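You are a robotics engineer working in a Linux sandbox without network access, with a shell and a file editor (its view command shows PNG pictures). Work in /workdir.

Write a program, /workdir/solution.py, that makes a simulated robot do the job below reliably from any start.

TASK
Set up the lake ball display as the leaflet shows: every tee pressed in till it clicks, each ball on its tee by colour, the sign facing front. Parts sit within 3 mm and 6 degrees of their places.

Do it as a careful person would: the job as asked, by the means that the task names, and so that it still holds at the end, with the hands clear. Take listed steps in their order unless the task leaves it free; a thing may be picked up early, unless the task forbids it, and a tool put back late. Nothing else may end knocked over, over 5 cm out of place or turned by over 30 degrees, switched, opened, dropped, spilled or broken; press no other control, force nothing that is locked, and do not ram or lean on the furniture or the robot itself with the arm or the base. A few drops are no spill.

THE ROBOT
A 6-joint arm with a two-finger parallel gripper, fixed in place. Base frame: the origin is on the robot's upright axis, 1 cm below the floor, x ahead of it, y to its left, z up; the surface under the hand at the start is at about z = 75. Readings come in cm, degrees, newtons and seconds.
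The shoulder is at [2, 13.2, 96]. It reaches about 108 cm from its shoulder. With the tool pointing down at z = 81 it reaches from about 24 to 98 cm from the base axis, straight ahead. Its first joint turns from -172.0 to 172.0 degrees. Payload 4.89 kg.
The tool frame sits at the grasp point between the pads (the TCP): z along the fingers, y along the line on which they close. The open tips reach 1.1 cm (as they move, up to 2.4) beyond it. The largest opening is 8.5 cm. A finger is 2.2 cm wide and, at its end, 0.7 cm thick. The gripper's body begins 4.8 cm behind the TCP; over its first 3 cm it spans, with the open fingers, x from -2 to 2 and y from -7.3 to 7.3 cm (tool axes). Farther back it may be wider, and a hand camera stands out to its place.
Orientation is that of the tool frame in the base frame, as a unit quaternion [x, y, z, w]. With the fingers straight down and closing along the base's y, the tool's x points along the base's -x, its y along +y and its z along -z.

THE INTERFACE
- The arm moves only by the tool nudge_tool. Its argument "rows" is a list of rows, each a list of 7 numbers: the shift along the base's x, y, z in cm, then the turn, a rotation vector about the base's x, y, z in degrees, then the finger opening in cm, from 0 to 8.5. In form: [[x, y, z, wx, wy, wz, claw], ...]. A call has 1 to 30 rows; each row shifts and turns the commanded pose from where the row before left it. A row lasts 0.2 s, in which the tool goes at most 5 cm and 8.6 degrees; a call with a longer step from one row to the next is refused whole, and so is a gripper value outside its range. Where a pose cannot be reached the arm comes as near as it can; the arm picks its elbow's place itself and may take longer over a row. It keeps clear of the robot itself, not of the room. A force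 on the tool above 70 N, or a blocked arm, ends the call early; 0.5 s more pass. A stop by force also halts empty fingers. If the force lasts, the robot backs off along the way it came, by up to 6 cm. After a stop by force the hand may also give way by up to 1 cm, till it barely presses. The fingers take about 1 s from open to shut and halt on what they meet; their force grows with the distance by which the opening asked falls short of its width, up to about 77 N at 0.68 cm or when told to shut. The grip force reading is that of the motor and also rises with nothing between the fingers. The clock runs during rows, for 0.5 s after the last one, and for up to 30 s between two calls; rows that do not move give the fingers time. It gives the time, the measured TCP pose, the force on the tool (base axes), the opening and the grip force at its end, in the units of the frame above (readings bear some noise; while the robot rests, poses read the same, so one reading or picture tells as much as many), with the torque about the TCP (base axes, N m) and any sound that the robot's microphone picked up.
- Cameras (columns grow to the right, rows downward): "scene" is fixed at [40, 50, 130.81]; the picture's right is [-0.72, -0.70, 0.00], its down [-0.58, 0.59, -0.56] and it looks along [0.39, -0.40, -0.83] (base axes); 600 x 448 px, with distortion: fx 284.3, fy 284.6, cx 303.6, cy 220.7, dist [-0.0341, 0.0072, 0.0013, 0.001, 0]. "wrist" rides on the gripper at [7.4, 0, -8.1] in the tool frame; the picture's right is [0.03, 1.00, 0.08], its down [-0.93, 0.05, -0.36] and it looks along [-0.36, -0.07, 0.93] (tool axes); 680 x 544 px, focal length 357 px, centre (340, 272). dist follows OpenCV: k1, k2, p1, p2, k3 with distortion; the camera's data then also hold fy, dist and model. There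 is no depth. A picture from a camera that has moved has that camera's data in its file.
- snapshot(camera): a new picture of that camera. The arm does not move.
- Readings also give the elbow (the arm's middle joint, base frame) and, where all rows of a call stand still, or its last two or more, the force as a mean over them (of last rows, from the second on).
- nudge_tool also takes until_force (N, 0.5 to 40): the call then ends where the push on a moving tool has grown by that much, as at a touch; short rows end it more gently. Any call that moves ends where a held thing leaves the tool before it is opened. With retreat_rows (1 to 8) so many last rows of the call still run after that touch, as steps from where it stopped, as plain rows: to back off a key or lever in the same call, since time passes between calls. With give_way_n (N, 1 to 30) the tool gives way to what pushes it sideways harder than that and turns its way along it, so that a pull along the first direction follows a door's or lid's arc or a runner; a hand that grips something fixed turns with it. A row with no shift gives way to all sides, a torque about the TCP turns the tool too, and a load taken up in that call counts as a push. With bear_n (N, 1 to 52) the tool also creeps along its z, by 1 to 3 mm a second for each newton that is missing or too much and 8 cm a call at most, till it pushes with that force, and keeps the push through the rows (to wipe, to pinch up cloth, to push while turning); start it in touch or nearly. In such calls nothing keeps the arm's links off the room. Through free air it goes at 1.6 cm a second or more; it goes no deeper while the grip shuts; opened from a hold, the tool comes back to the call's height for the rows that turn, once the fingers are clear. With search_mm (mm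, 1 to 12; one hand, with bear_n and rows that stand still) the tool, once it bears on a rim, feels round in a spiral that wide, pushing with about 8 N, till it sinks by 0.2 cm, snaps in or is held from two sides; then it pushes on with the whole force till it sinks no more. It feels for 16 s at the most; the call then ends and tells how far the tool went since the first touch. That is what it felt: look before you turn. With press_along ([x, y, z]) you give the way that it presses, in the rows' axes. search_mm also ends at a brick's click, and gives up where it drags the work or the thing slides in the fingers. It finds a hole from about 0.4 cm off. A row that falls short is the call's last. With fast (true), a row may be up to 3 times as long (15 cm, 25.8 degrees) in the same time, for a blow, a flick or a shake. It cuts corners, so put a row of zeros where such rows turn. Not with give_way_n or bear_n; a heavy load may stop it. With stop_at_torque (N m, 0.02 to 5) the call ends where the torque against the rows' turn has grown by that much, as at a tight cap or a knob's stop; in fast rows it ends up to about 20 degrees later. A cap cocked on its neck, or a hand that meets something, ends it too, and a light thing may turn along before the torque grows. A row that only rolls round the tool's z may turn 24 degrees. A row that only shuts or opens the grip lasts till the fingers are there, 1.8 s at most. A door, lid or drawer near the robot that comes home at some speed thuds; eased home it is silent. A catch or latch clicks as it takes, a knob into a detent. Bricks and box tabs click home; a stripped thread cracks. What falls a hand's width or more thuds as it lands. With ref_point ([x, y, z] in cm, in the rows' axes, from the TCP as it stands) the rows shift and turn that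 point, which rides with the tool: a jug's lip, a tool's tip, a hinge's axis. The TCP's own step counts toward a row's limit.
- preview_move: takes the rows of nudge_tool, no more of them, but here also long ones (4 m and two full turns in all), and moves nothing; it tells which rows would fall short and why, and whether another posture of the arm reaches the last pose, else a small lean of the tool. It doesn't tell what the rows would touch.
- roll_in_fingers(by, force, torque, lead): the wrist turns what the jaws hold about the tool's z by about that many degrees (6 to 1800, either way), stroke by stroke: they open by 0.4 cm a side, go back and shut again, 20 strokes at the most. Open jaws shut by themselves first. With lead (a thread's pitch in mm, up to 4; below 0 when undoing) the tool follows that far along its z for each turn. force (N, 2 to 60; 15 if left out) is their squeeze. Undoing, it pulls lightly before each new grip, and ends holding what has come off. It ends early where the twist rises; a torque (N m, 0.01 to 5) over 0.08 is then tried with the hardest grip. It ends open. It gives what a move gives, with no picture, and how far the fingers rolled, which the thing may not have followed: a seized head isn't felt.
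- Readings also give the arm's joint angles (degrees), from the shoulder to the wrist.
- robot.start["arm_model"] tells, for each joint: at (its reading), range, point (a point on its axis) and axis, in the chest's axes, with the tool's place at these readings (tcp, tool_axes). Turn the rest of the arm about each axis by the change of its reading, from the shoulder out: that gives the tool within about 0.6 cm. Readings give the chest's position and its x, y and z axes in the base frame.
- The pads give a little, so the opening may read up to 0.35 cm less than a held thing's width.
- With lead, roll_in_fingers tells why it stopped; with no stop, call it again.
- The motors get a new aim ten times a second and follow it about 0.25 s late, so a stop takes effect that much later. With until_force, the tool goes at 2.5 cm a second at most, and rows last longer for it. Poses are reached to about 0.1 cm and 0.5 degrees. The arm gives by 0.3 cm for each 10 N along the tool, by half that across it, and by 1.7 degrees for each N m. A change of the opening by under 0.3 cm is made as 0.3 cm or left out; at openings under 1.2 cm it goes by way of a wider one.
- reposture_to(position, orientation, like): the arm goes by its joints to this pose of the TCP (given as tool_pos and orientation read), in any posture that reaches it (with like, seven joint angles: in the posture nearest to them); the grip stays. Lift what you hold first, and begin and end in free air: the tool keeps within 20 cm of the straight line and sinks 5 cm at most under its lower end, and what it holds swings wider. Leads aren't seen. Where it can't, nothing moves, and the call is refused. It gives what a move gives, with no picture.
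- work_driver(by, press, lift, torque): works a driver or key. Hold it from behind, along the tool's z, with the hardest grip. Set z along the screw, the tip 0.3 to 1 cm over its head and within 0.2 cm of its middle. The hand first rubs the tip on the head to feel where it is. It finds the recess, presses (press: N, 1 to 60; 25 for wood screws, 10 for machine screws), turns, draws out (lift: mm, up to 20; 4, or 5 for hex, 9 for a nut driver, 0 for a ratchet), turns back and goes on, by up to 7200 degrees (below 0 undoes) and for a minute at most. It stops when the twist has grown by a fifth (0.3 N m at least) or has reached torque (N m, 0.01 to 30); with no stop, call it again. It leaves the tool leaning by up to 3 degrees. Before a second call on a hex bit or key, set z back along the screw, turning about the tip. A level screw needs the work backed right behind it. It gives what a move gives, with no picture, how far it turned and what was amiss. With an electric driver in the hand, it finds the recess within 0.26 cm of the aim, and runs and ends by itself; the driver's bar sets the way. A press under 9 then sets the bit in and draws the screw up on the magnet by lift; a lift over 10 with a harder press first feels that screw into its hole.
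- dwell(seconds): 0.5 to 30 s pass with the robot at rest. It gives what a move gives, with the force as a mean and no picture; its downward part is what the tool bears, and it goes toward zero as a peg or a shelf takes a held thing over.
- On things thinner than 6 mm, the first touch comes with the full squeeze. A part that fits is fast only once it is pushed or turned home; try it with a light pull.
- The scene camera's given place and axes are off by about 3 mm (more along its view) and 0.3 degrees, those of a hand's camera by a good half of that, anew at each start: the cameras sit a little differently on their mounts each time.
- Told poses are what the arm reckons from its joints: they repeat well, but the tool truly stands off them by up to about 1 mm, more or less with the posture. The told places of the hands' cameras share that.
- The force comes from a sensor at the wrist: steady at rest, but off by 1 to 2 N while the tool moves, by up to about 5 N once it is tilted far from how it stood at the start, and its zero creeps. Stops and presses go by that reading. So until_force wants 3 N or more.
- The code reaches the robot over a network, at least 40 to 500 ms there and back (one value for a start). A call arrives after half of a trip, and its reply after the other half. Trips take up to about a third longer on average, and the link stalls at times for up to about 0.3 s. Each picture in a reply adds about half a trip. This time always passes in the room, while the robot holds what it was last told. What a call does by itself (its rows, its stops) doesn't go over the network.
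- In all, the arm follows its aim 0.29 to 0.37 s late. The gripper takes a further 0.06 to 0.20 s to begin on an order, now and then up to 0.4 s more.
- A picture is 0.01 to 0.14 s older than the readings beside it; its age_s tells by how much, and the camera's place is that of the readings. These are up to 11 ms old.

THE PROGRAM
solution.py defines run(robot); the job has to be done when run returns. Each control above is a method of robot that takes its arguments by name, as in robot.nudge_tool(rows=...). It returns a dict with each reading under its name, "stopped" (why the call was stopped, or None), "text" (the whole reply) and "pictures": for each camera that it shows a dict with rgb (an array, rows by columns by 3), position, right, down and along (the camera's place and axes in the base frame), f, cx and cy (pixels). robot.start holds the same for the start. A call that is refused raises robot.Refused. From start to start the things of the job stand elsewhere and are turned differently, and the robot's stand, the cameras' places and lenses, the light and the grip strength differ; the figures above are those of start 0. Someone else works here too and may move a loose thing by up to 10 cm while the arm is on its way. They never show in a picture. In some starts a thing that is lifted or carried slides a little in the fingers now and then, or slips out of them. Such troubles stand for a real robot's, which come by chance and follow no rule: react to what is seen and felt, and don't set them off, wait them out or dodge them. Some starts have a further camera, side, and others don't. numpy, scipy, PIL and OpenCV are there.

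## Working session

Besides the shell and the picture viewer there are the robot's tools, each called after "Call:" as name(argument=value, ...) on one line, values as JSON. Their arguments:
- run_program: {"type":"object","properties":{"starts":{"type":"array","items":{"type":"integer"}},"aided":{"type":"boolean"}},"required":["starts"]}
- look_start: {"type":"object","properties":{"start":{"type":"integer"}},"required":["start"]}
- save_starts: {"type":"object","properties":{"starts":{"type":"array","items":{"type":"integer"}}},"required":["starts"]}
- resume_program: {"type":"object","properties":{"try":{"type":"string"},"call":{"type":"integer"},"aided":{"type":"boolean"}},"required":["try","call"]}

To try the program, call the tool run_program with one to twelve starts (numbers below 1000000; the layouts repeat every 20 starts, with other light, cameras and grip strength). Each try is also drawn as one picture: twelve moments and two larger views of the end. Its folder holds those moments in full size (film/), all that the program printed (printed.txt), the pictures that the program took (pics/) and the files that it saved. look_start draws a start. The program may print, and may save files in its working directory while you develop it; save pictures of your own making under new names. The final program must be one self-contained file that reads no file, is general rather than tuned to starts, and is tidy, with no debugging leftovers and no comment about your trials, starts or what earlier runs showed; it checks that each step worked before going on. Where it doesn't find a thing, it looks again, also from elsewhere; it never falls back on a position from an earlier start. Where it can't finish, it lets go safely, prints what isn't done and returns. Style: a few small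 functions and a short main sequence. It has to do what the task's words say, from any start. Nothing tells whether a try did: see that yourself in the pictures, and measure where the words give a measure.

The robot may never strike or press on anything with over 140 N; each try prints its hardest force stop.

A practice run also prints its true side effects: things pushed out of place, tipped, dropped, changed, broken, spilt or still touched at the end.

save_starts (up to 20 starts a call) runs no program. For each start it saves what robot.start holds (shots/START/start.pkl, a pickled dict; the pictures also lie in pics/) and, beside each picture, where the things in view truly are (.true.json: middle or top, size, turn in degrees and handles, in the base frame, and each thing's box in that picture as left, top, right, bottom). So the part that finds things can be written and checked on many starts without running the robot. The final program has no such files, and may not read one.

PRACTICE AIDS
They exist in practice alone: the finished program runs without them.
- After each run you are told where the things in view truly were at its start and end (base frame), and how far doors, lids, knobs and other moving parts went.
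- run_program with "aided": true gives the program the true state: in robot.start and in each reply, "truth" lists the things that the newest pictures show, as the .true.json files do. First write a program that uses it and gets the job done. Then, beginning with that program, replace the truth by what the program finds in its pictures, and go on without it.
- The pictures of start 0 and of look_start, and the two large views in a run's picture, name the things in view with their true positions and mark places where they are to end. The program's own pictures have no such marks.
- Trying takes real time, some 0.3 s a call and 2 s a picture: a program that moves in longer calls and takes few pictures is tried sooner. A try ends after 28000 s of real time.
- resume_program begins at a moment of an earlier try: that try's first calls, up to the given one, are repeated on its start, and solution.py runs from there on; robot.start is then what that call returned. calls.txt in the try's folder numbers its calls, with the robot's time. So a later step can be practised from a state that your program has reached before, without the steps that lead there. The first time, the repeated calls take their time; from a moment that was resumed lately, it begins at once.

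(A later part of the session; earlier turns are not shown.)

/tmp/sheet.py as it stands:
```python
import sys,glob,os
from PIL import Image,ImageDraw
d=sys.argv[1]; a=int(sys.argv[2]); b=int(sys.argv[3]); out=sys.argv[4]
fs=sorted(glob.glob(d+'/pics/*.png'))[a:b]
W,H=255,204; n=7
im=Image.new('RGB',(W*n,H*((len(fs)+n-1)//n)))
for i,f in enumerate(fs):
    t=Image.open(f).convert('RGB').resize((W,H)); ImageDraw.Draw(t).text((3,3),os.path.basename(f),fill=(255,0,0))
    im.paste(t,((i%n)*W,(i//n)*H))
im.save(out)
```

View /tmp/s910.png

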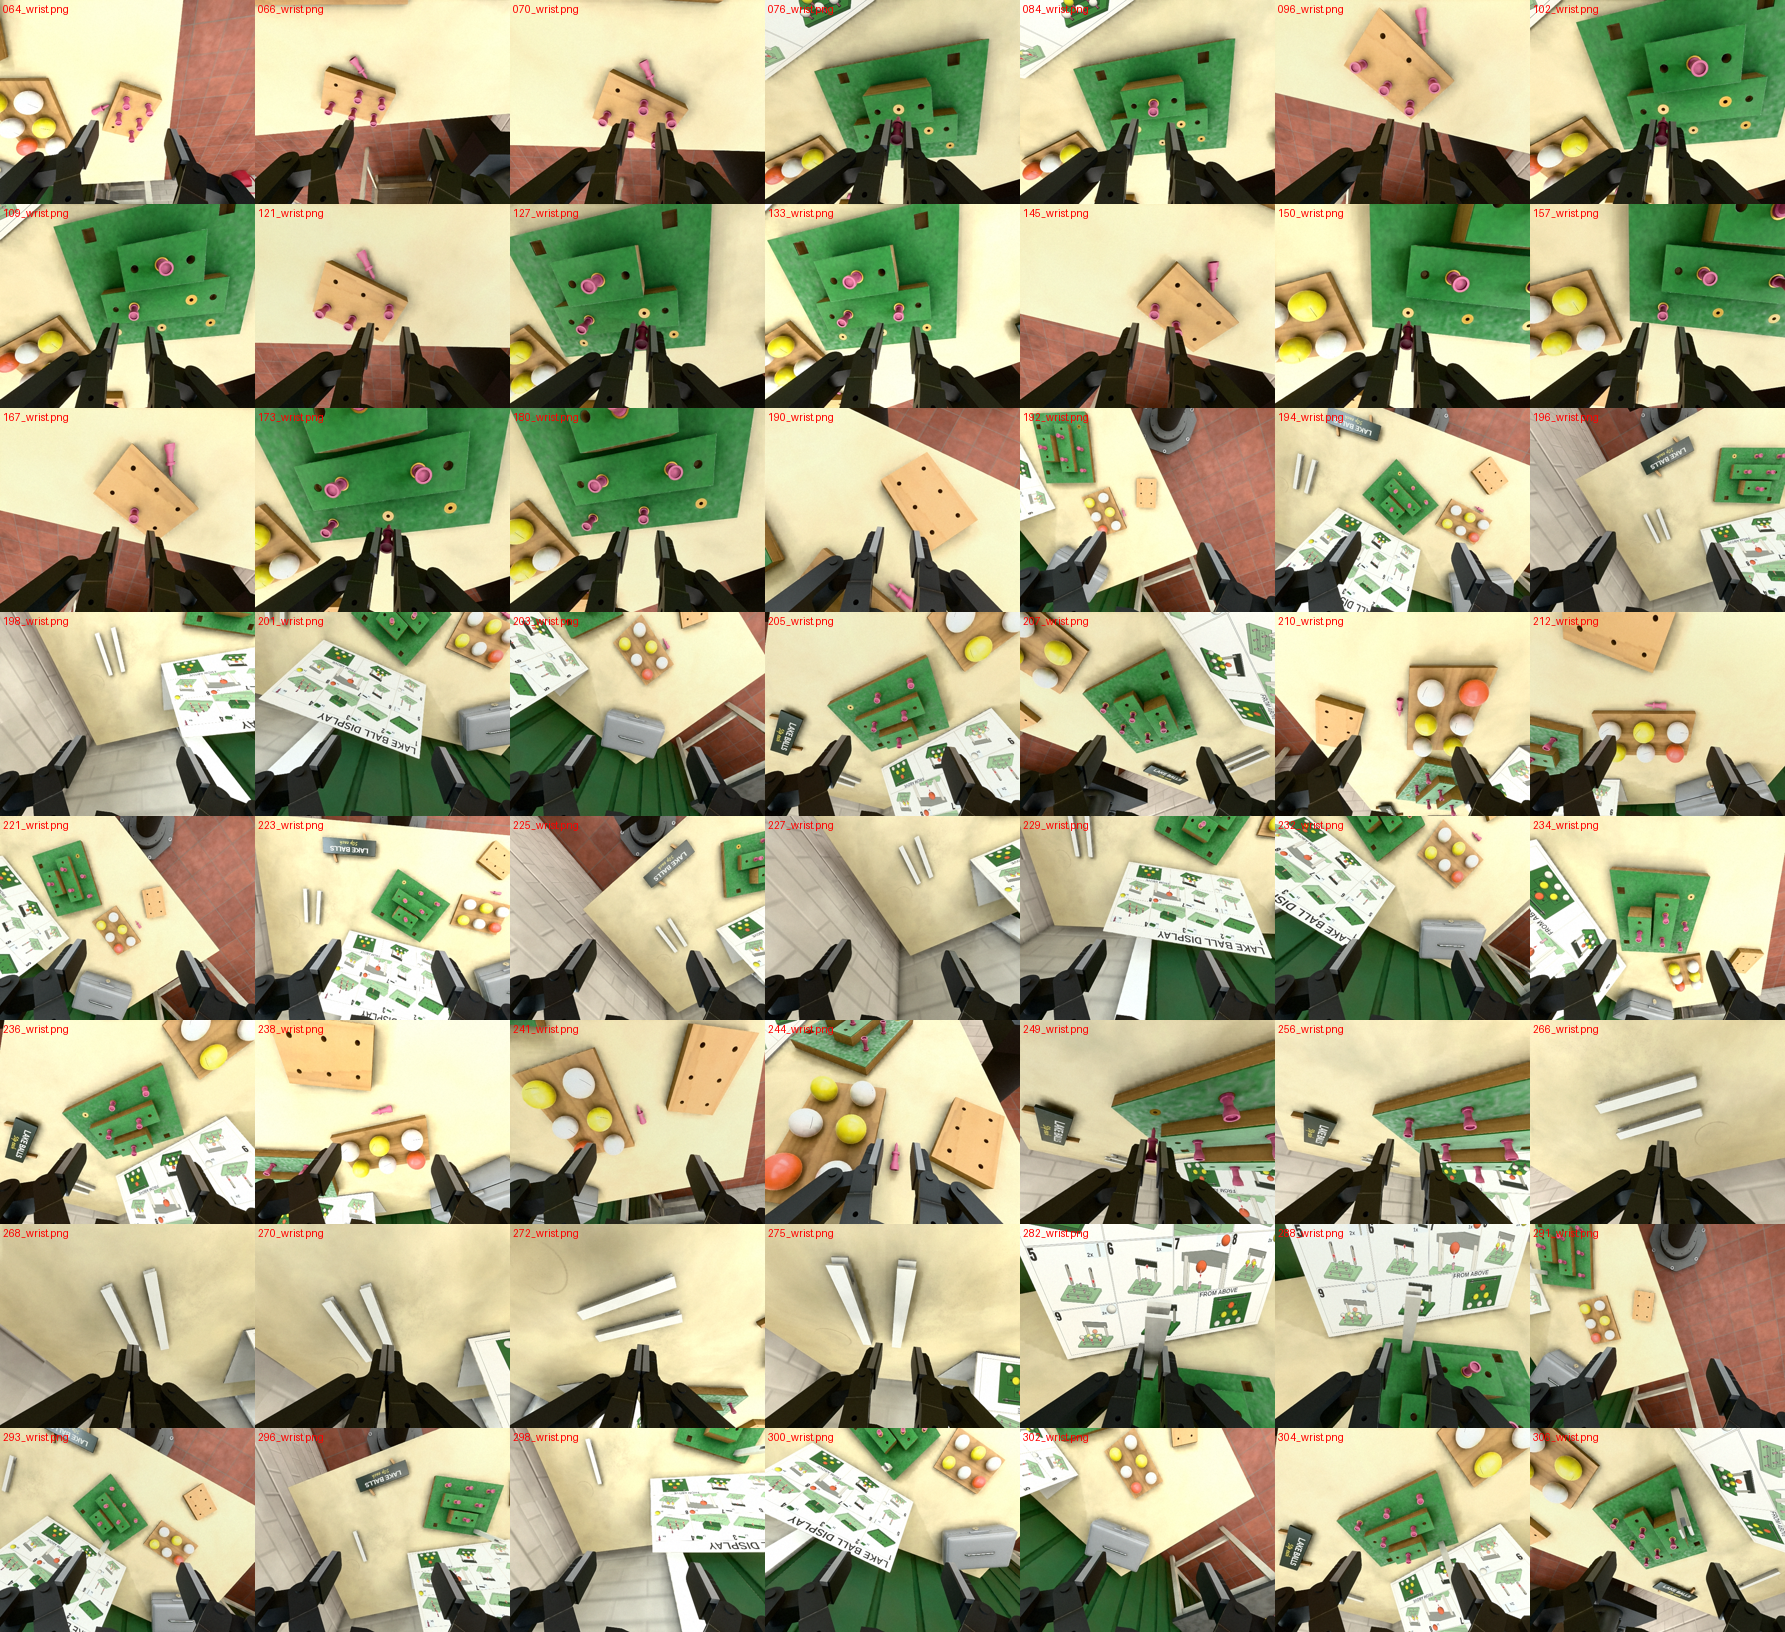

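View /tmp/ends036.png

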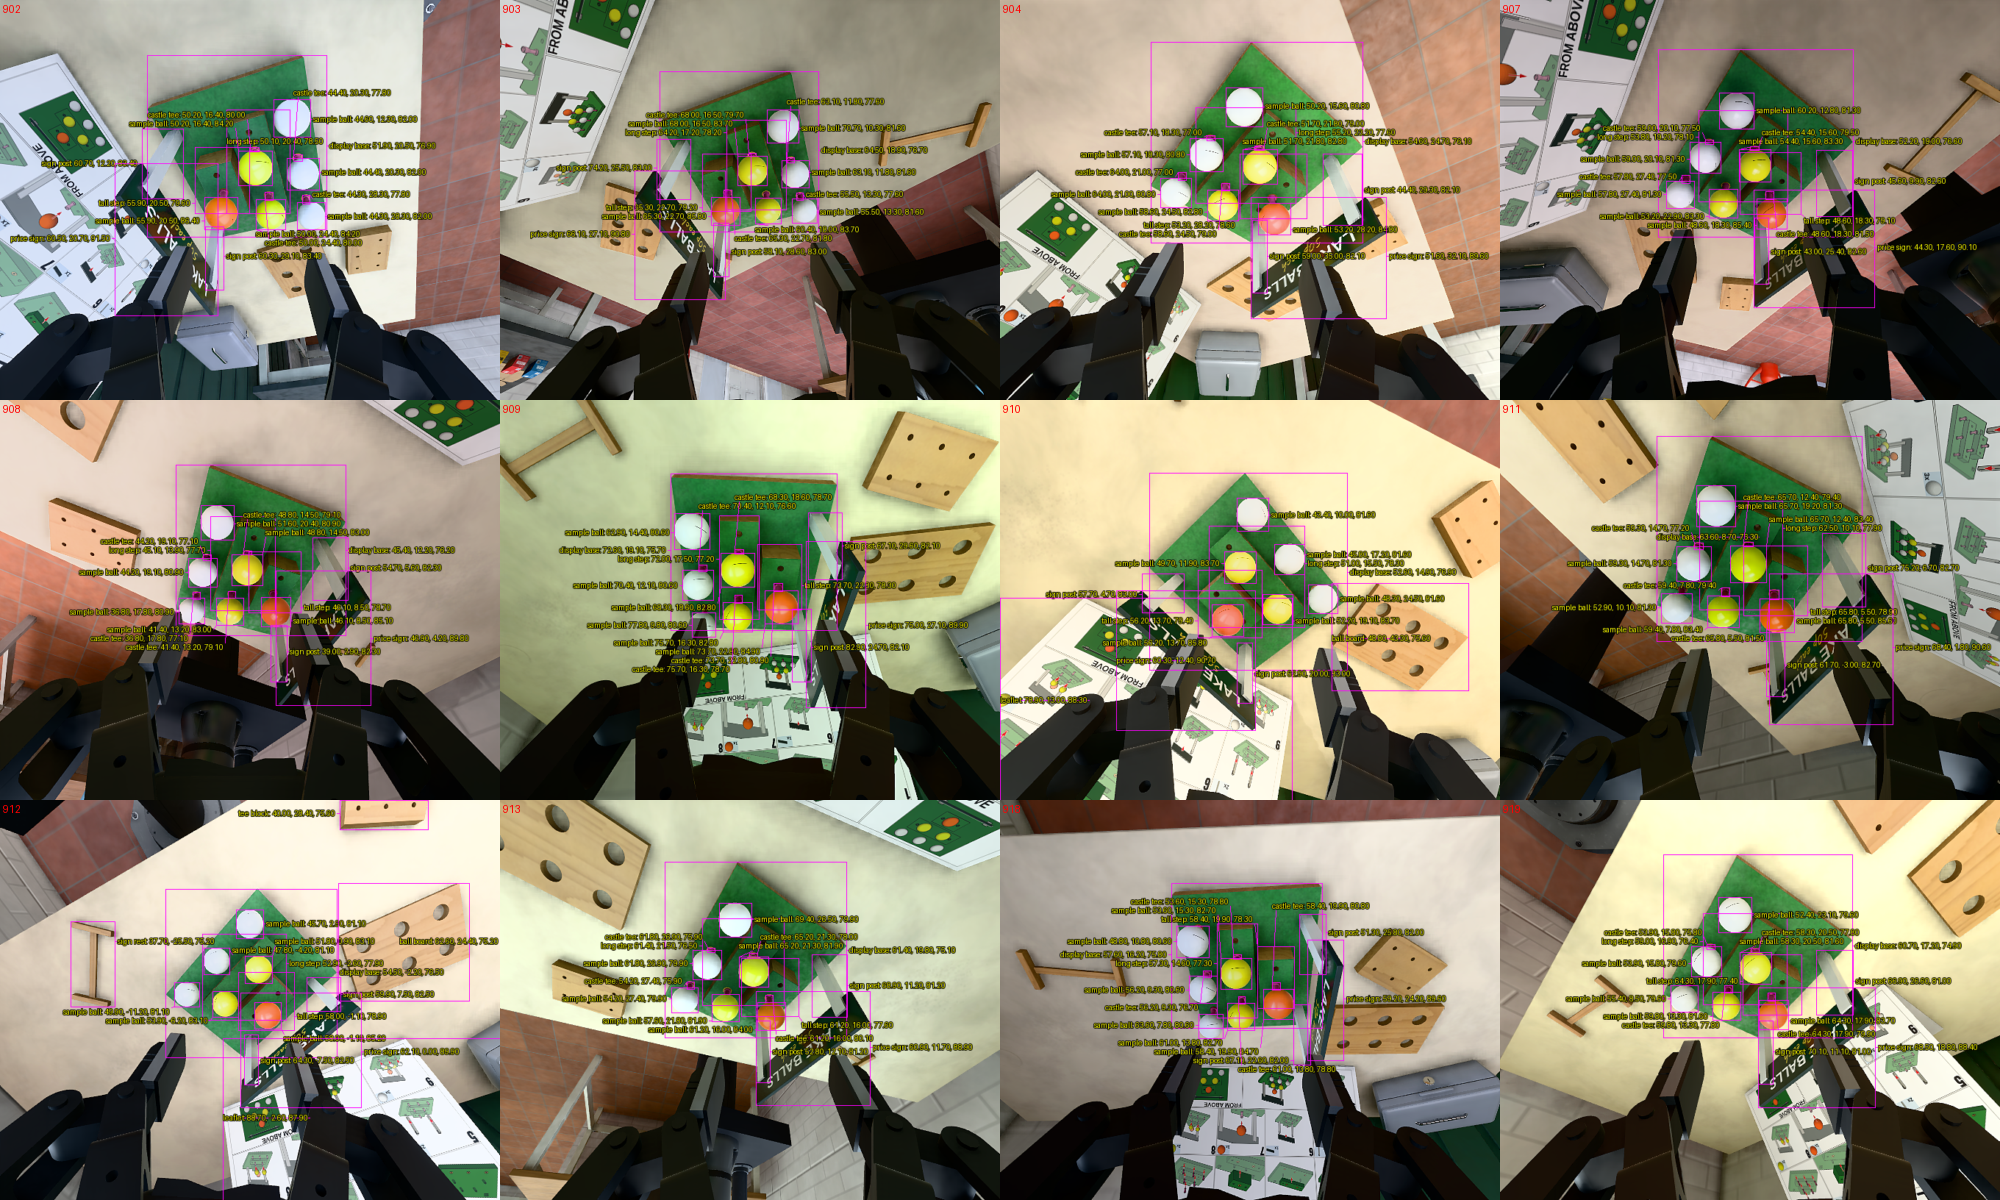

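```bash
cd /workdir && python /tmp/sheet.py runs/036_start912 0 49 /tmp/s912.png; python /tmp/sheet.py runs/036_start907 10 59 /tmp/s907.png; for d in runs/036_*; do echo $d $(ls $d/pics/*.png | wc -l) $(awk '{print $4}' $d/calls.txt | sort | uniq -c | tr '\n' ' '); done
```

```text
runs/036_start902 78 250 nudge_tool 75 snapshot
runs/036_start903 75 257 nudge_tool 73 snapshot
runs/036_start904 78 253 nudge_tool 76 snapshot
runs/036_start907 80 274 nudge_tool 78 snapshot
runs/036_start908 77 264 nudge_tool 75 snapshot
runs/036_start909 77 255 nudge_tool 75 snapshot
runs/036_start910 106 292 nudge_tool 104 snapshot
runs/036_start911 77 257 nudge_tool 75 snapshot
runs/036_start912 93 273 nudge_tool 91 snapshot
runs/036_start913 83 260 nudge_tool 81 snapshot
runs/036_start918 75 265 nudge_tool 73 snapshot
runs/036_start919 75 261 nudge_tool 73 snapshot
```

View /tmp/s912.png

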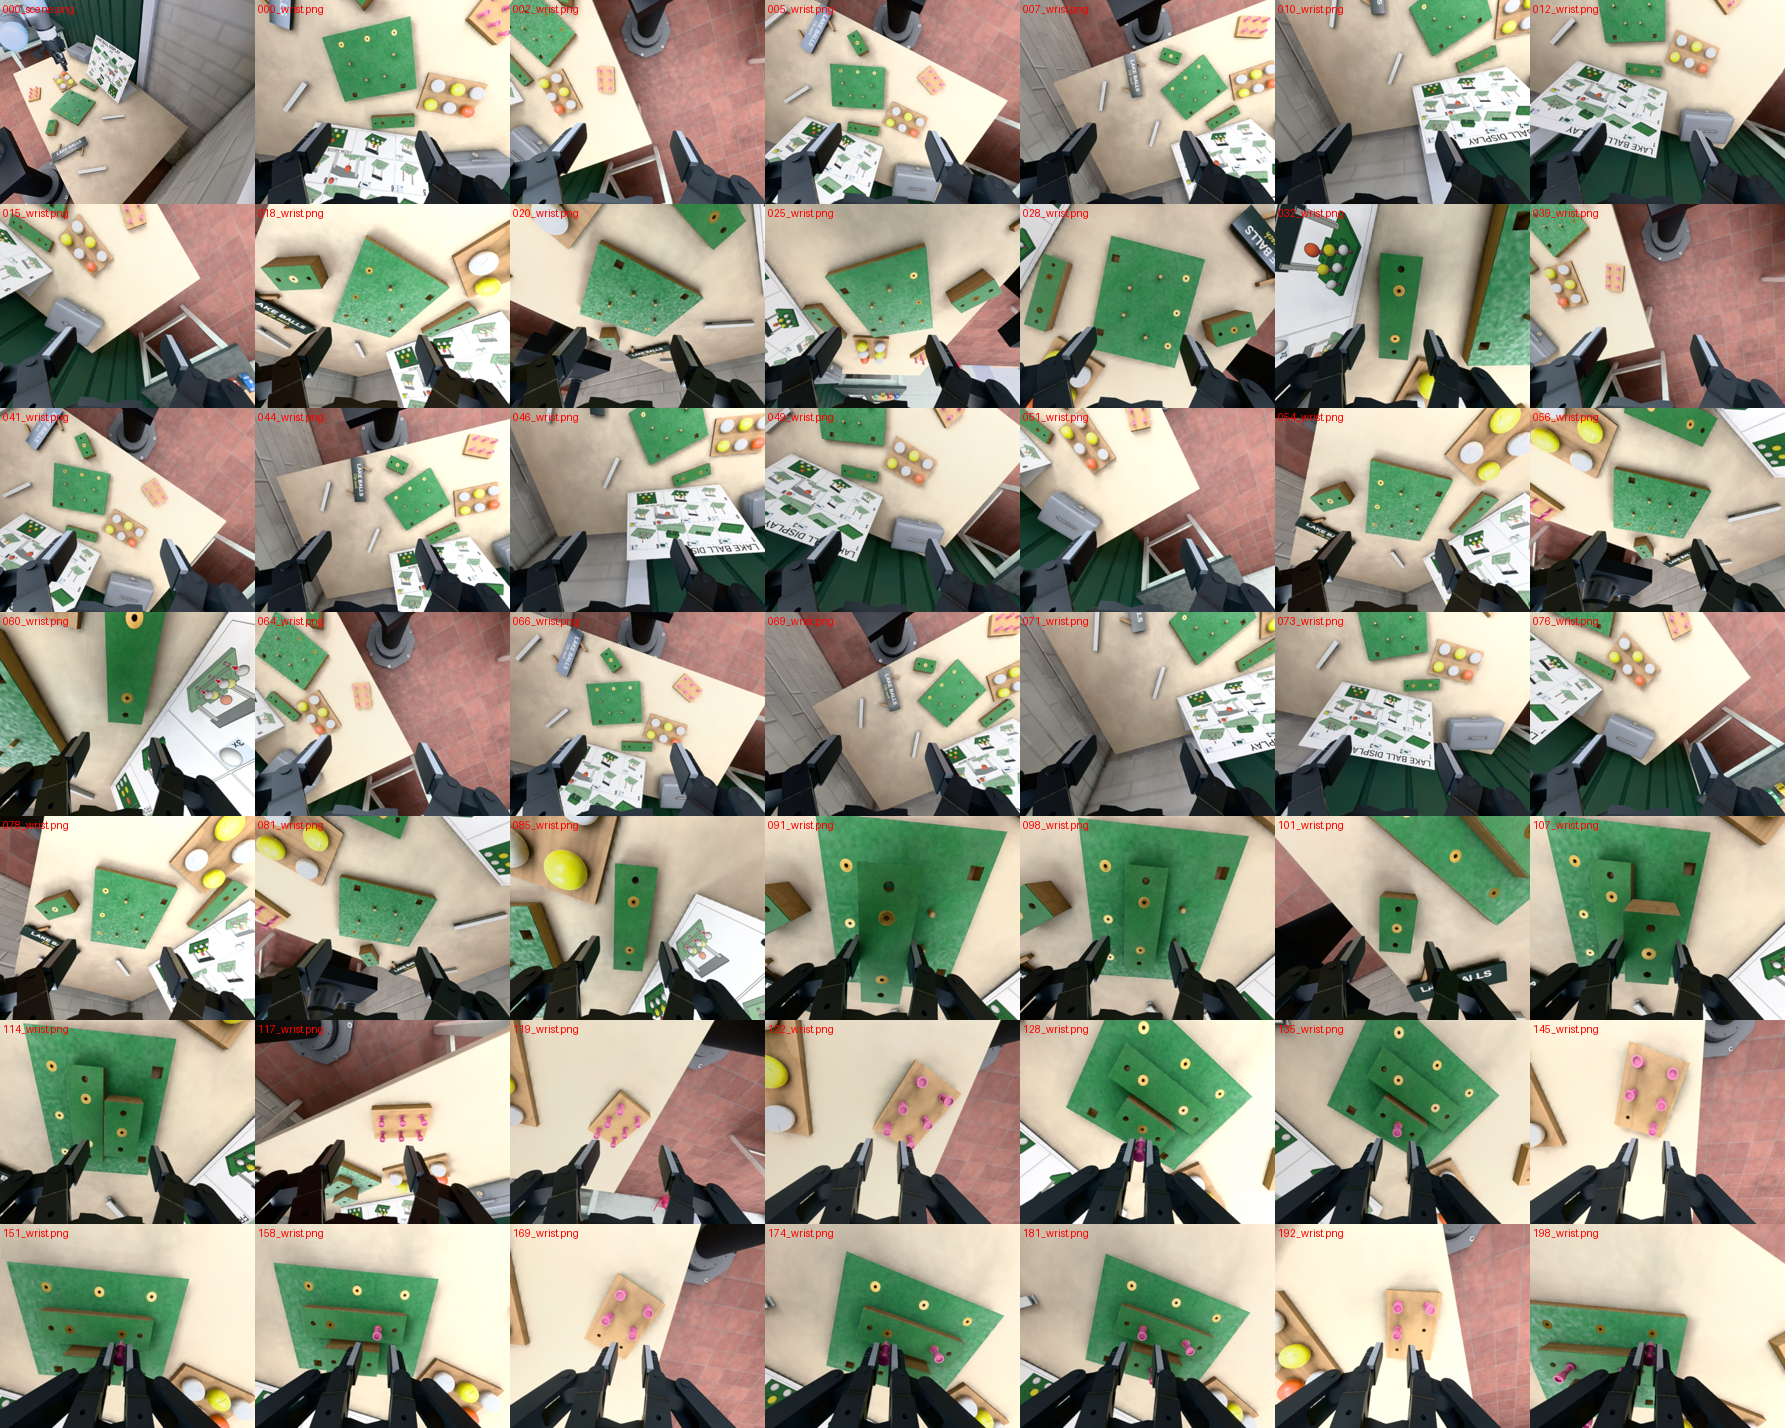

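View /tmp/s907.png

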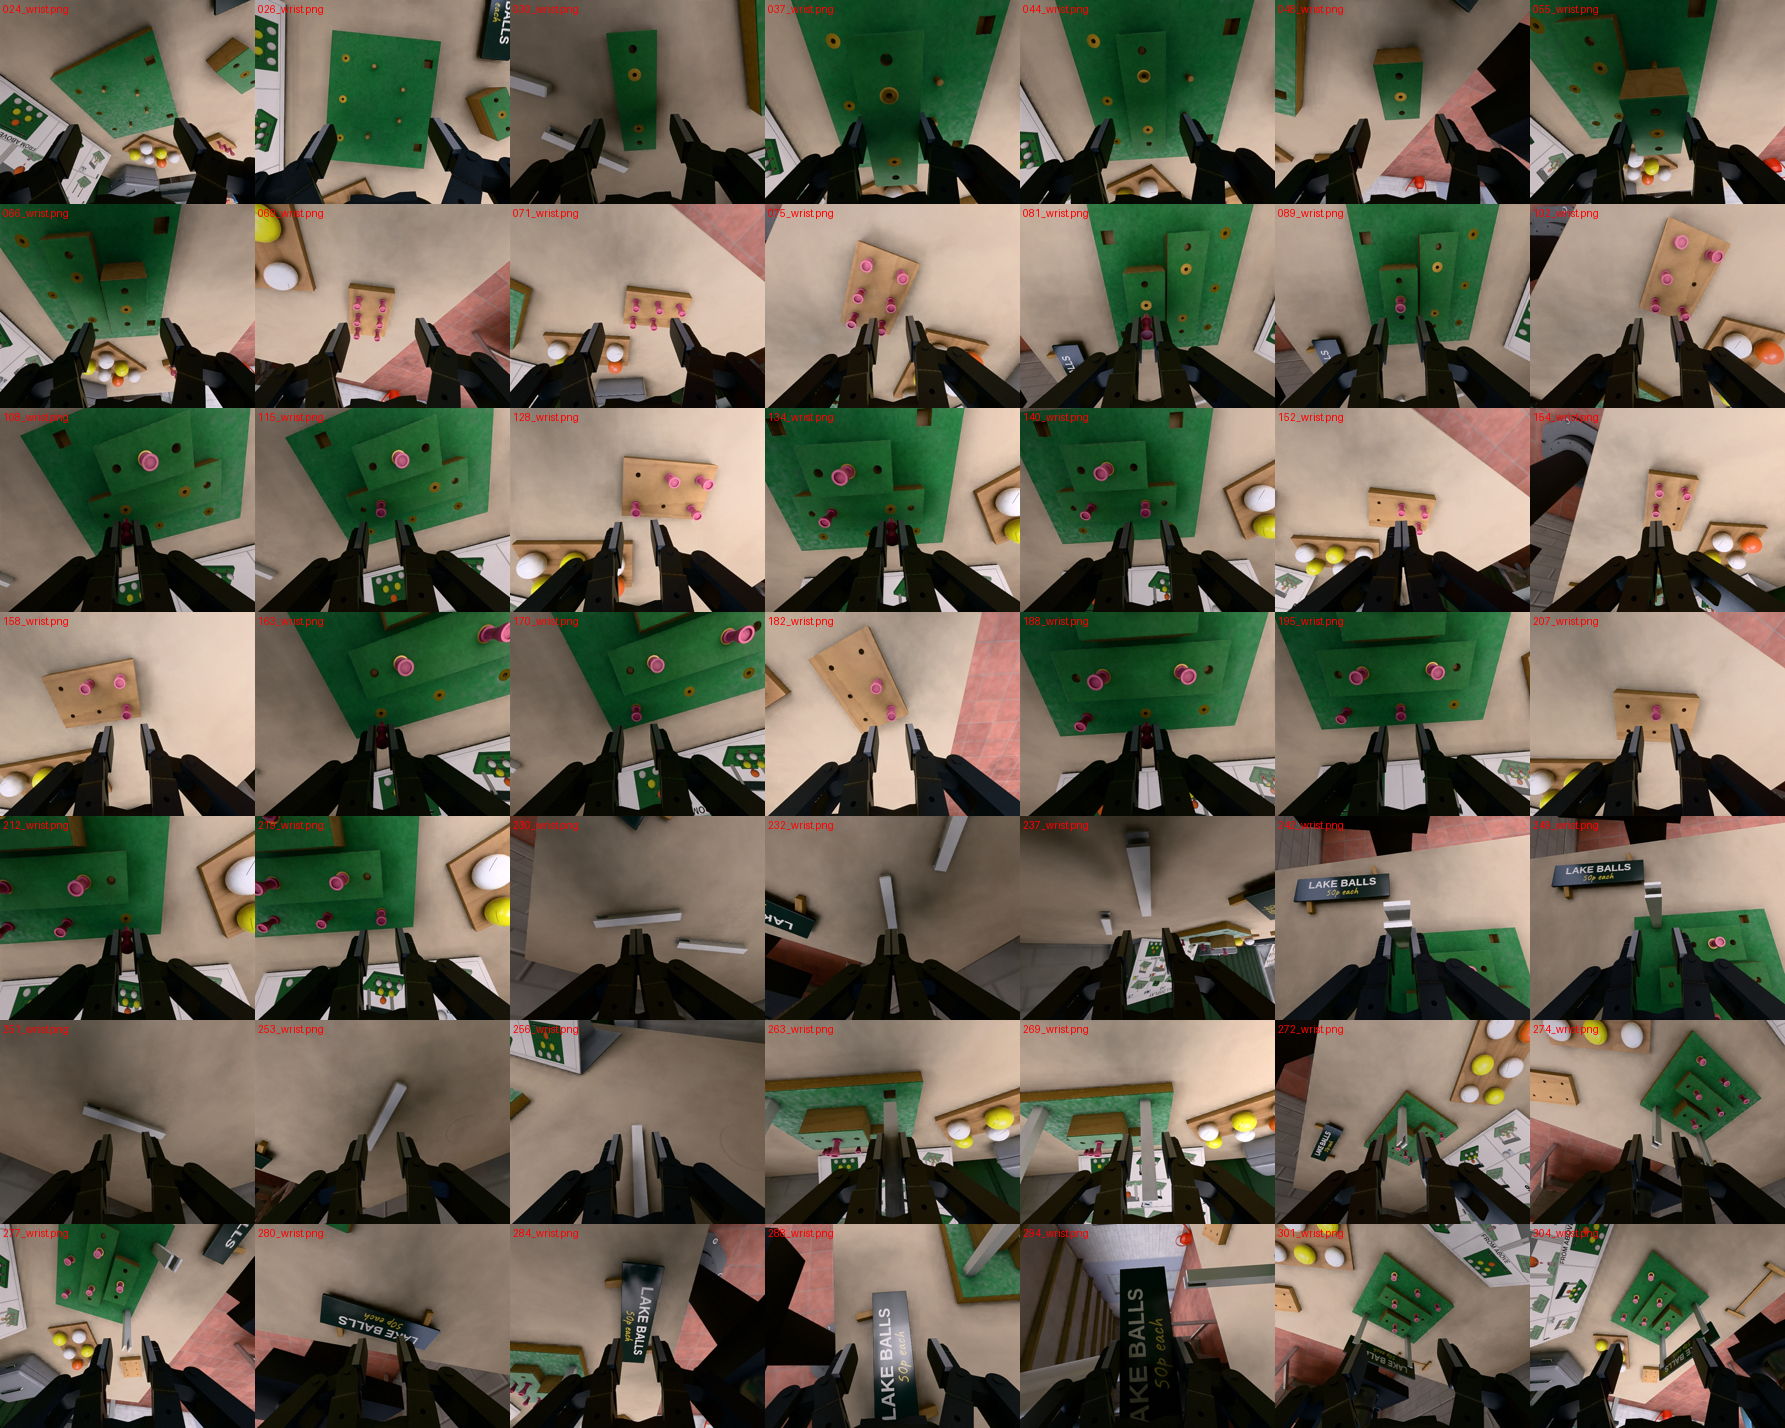

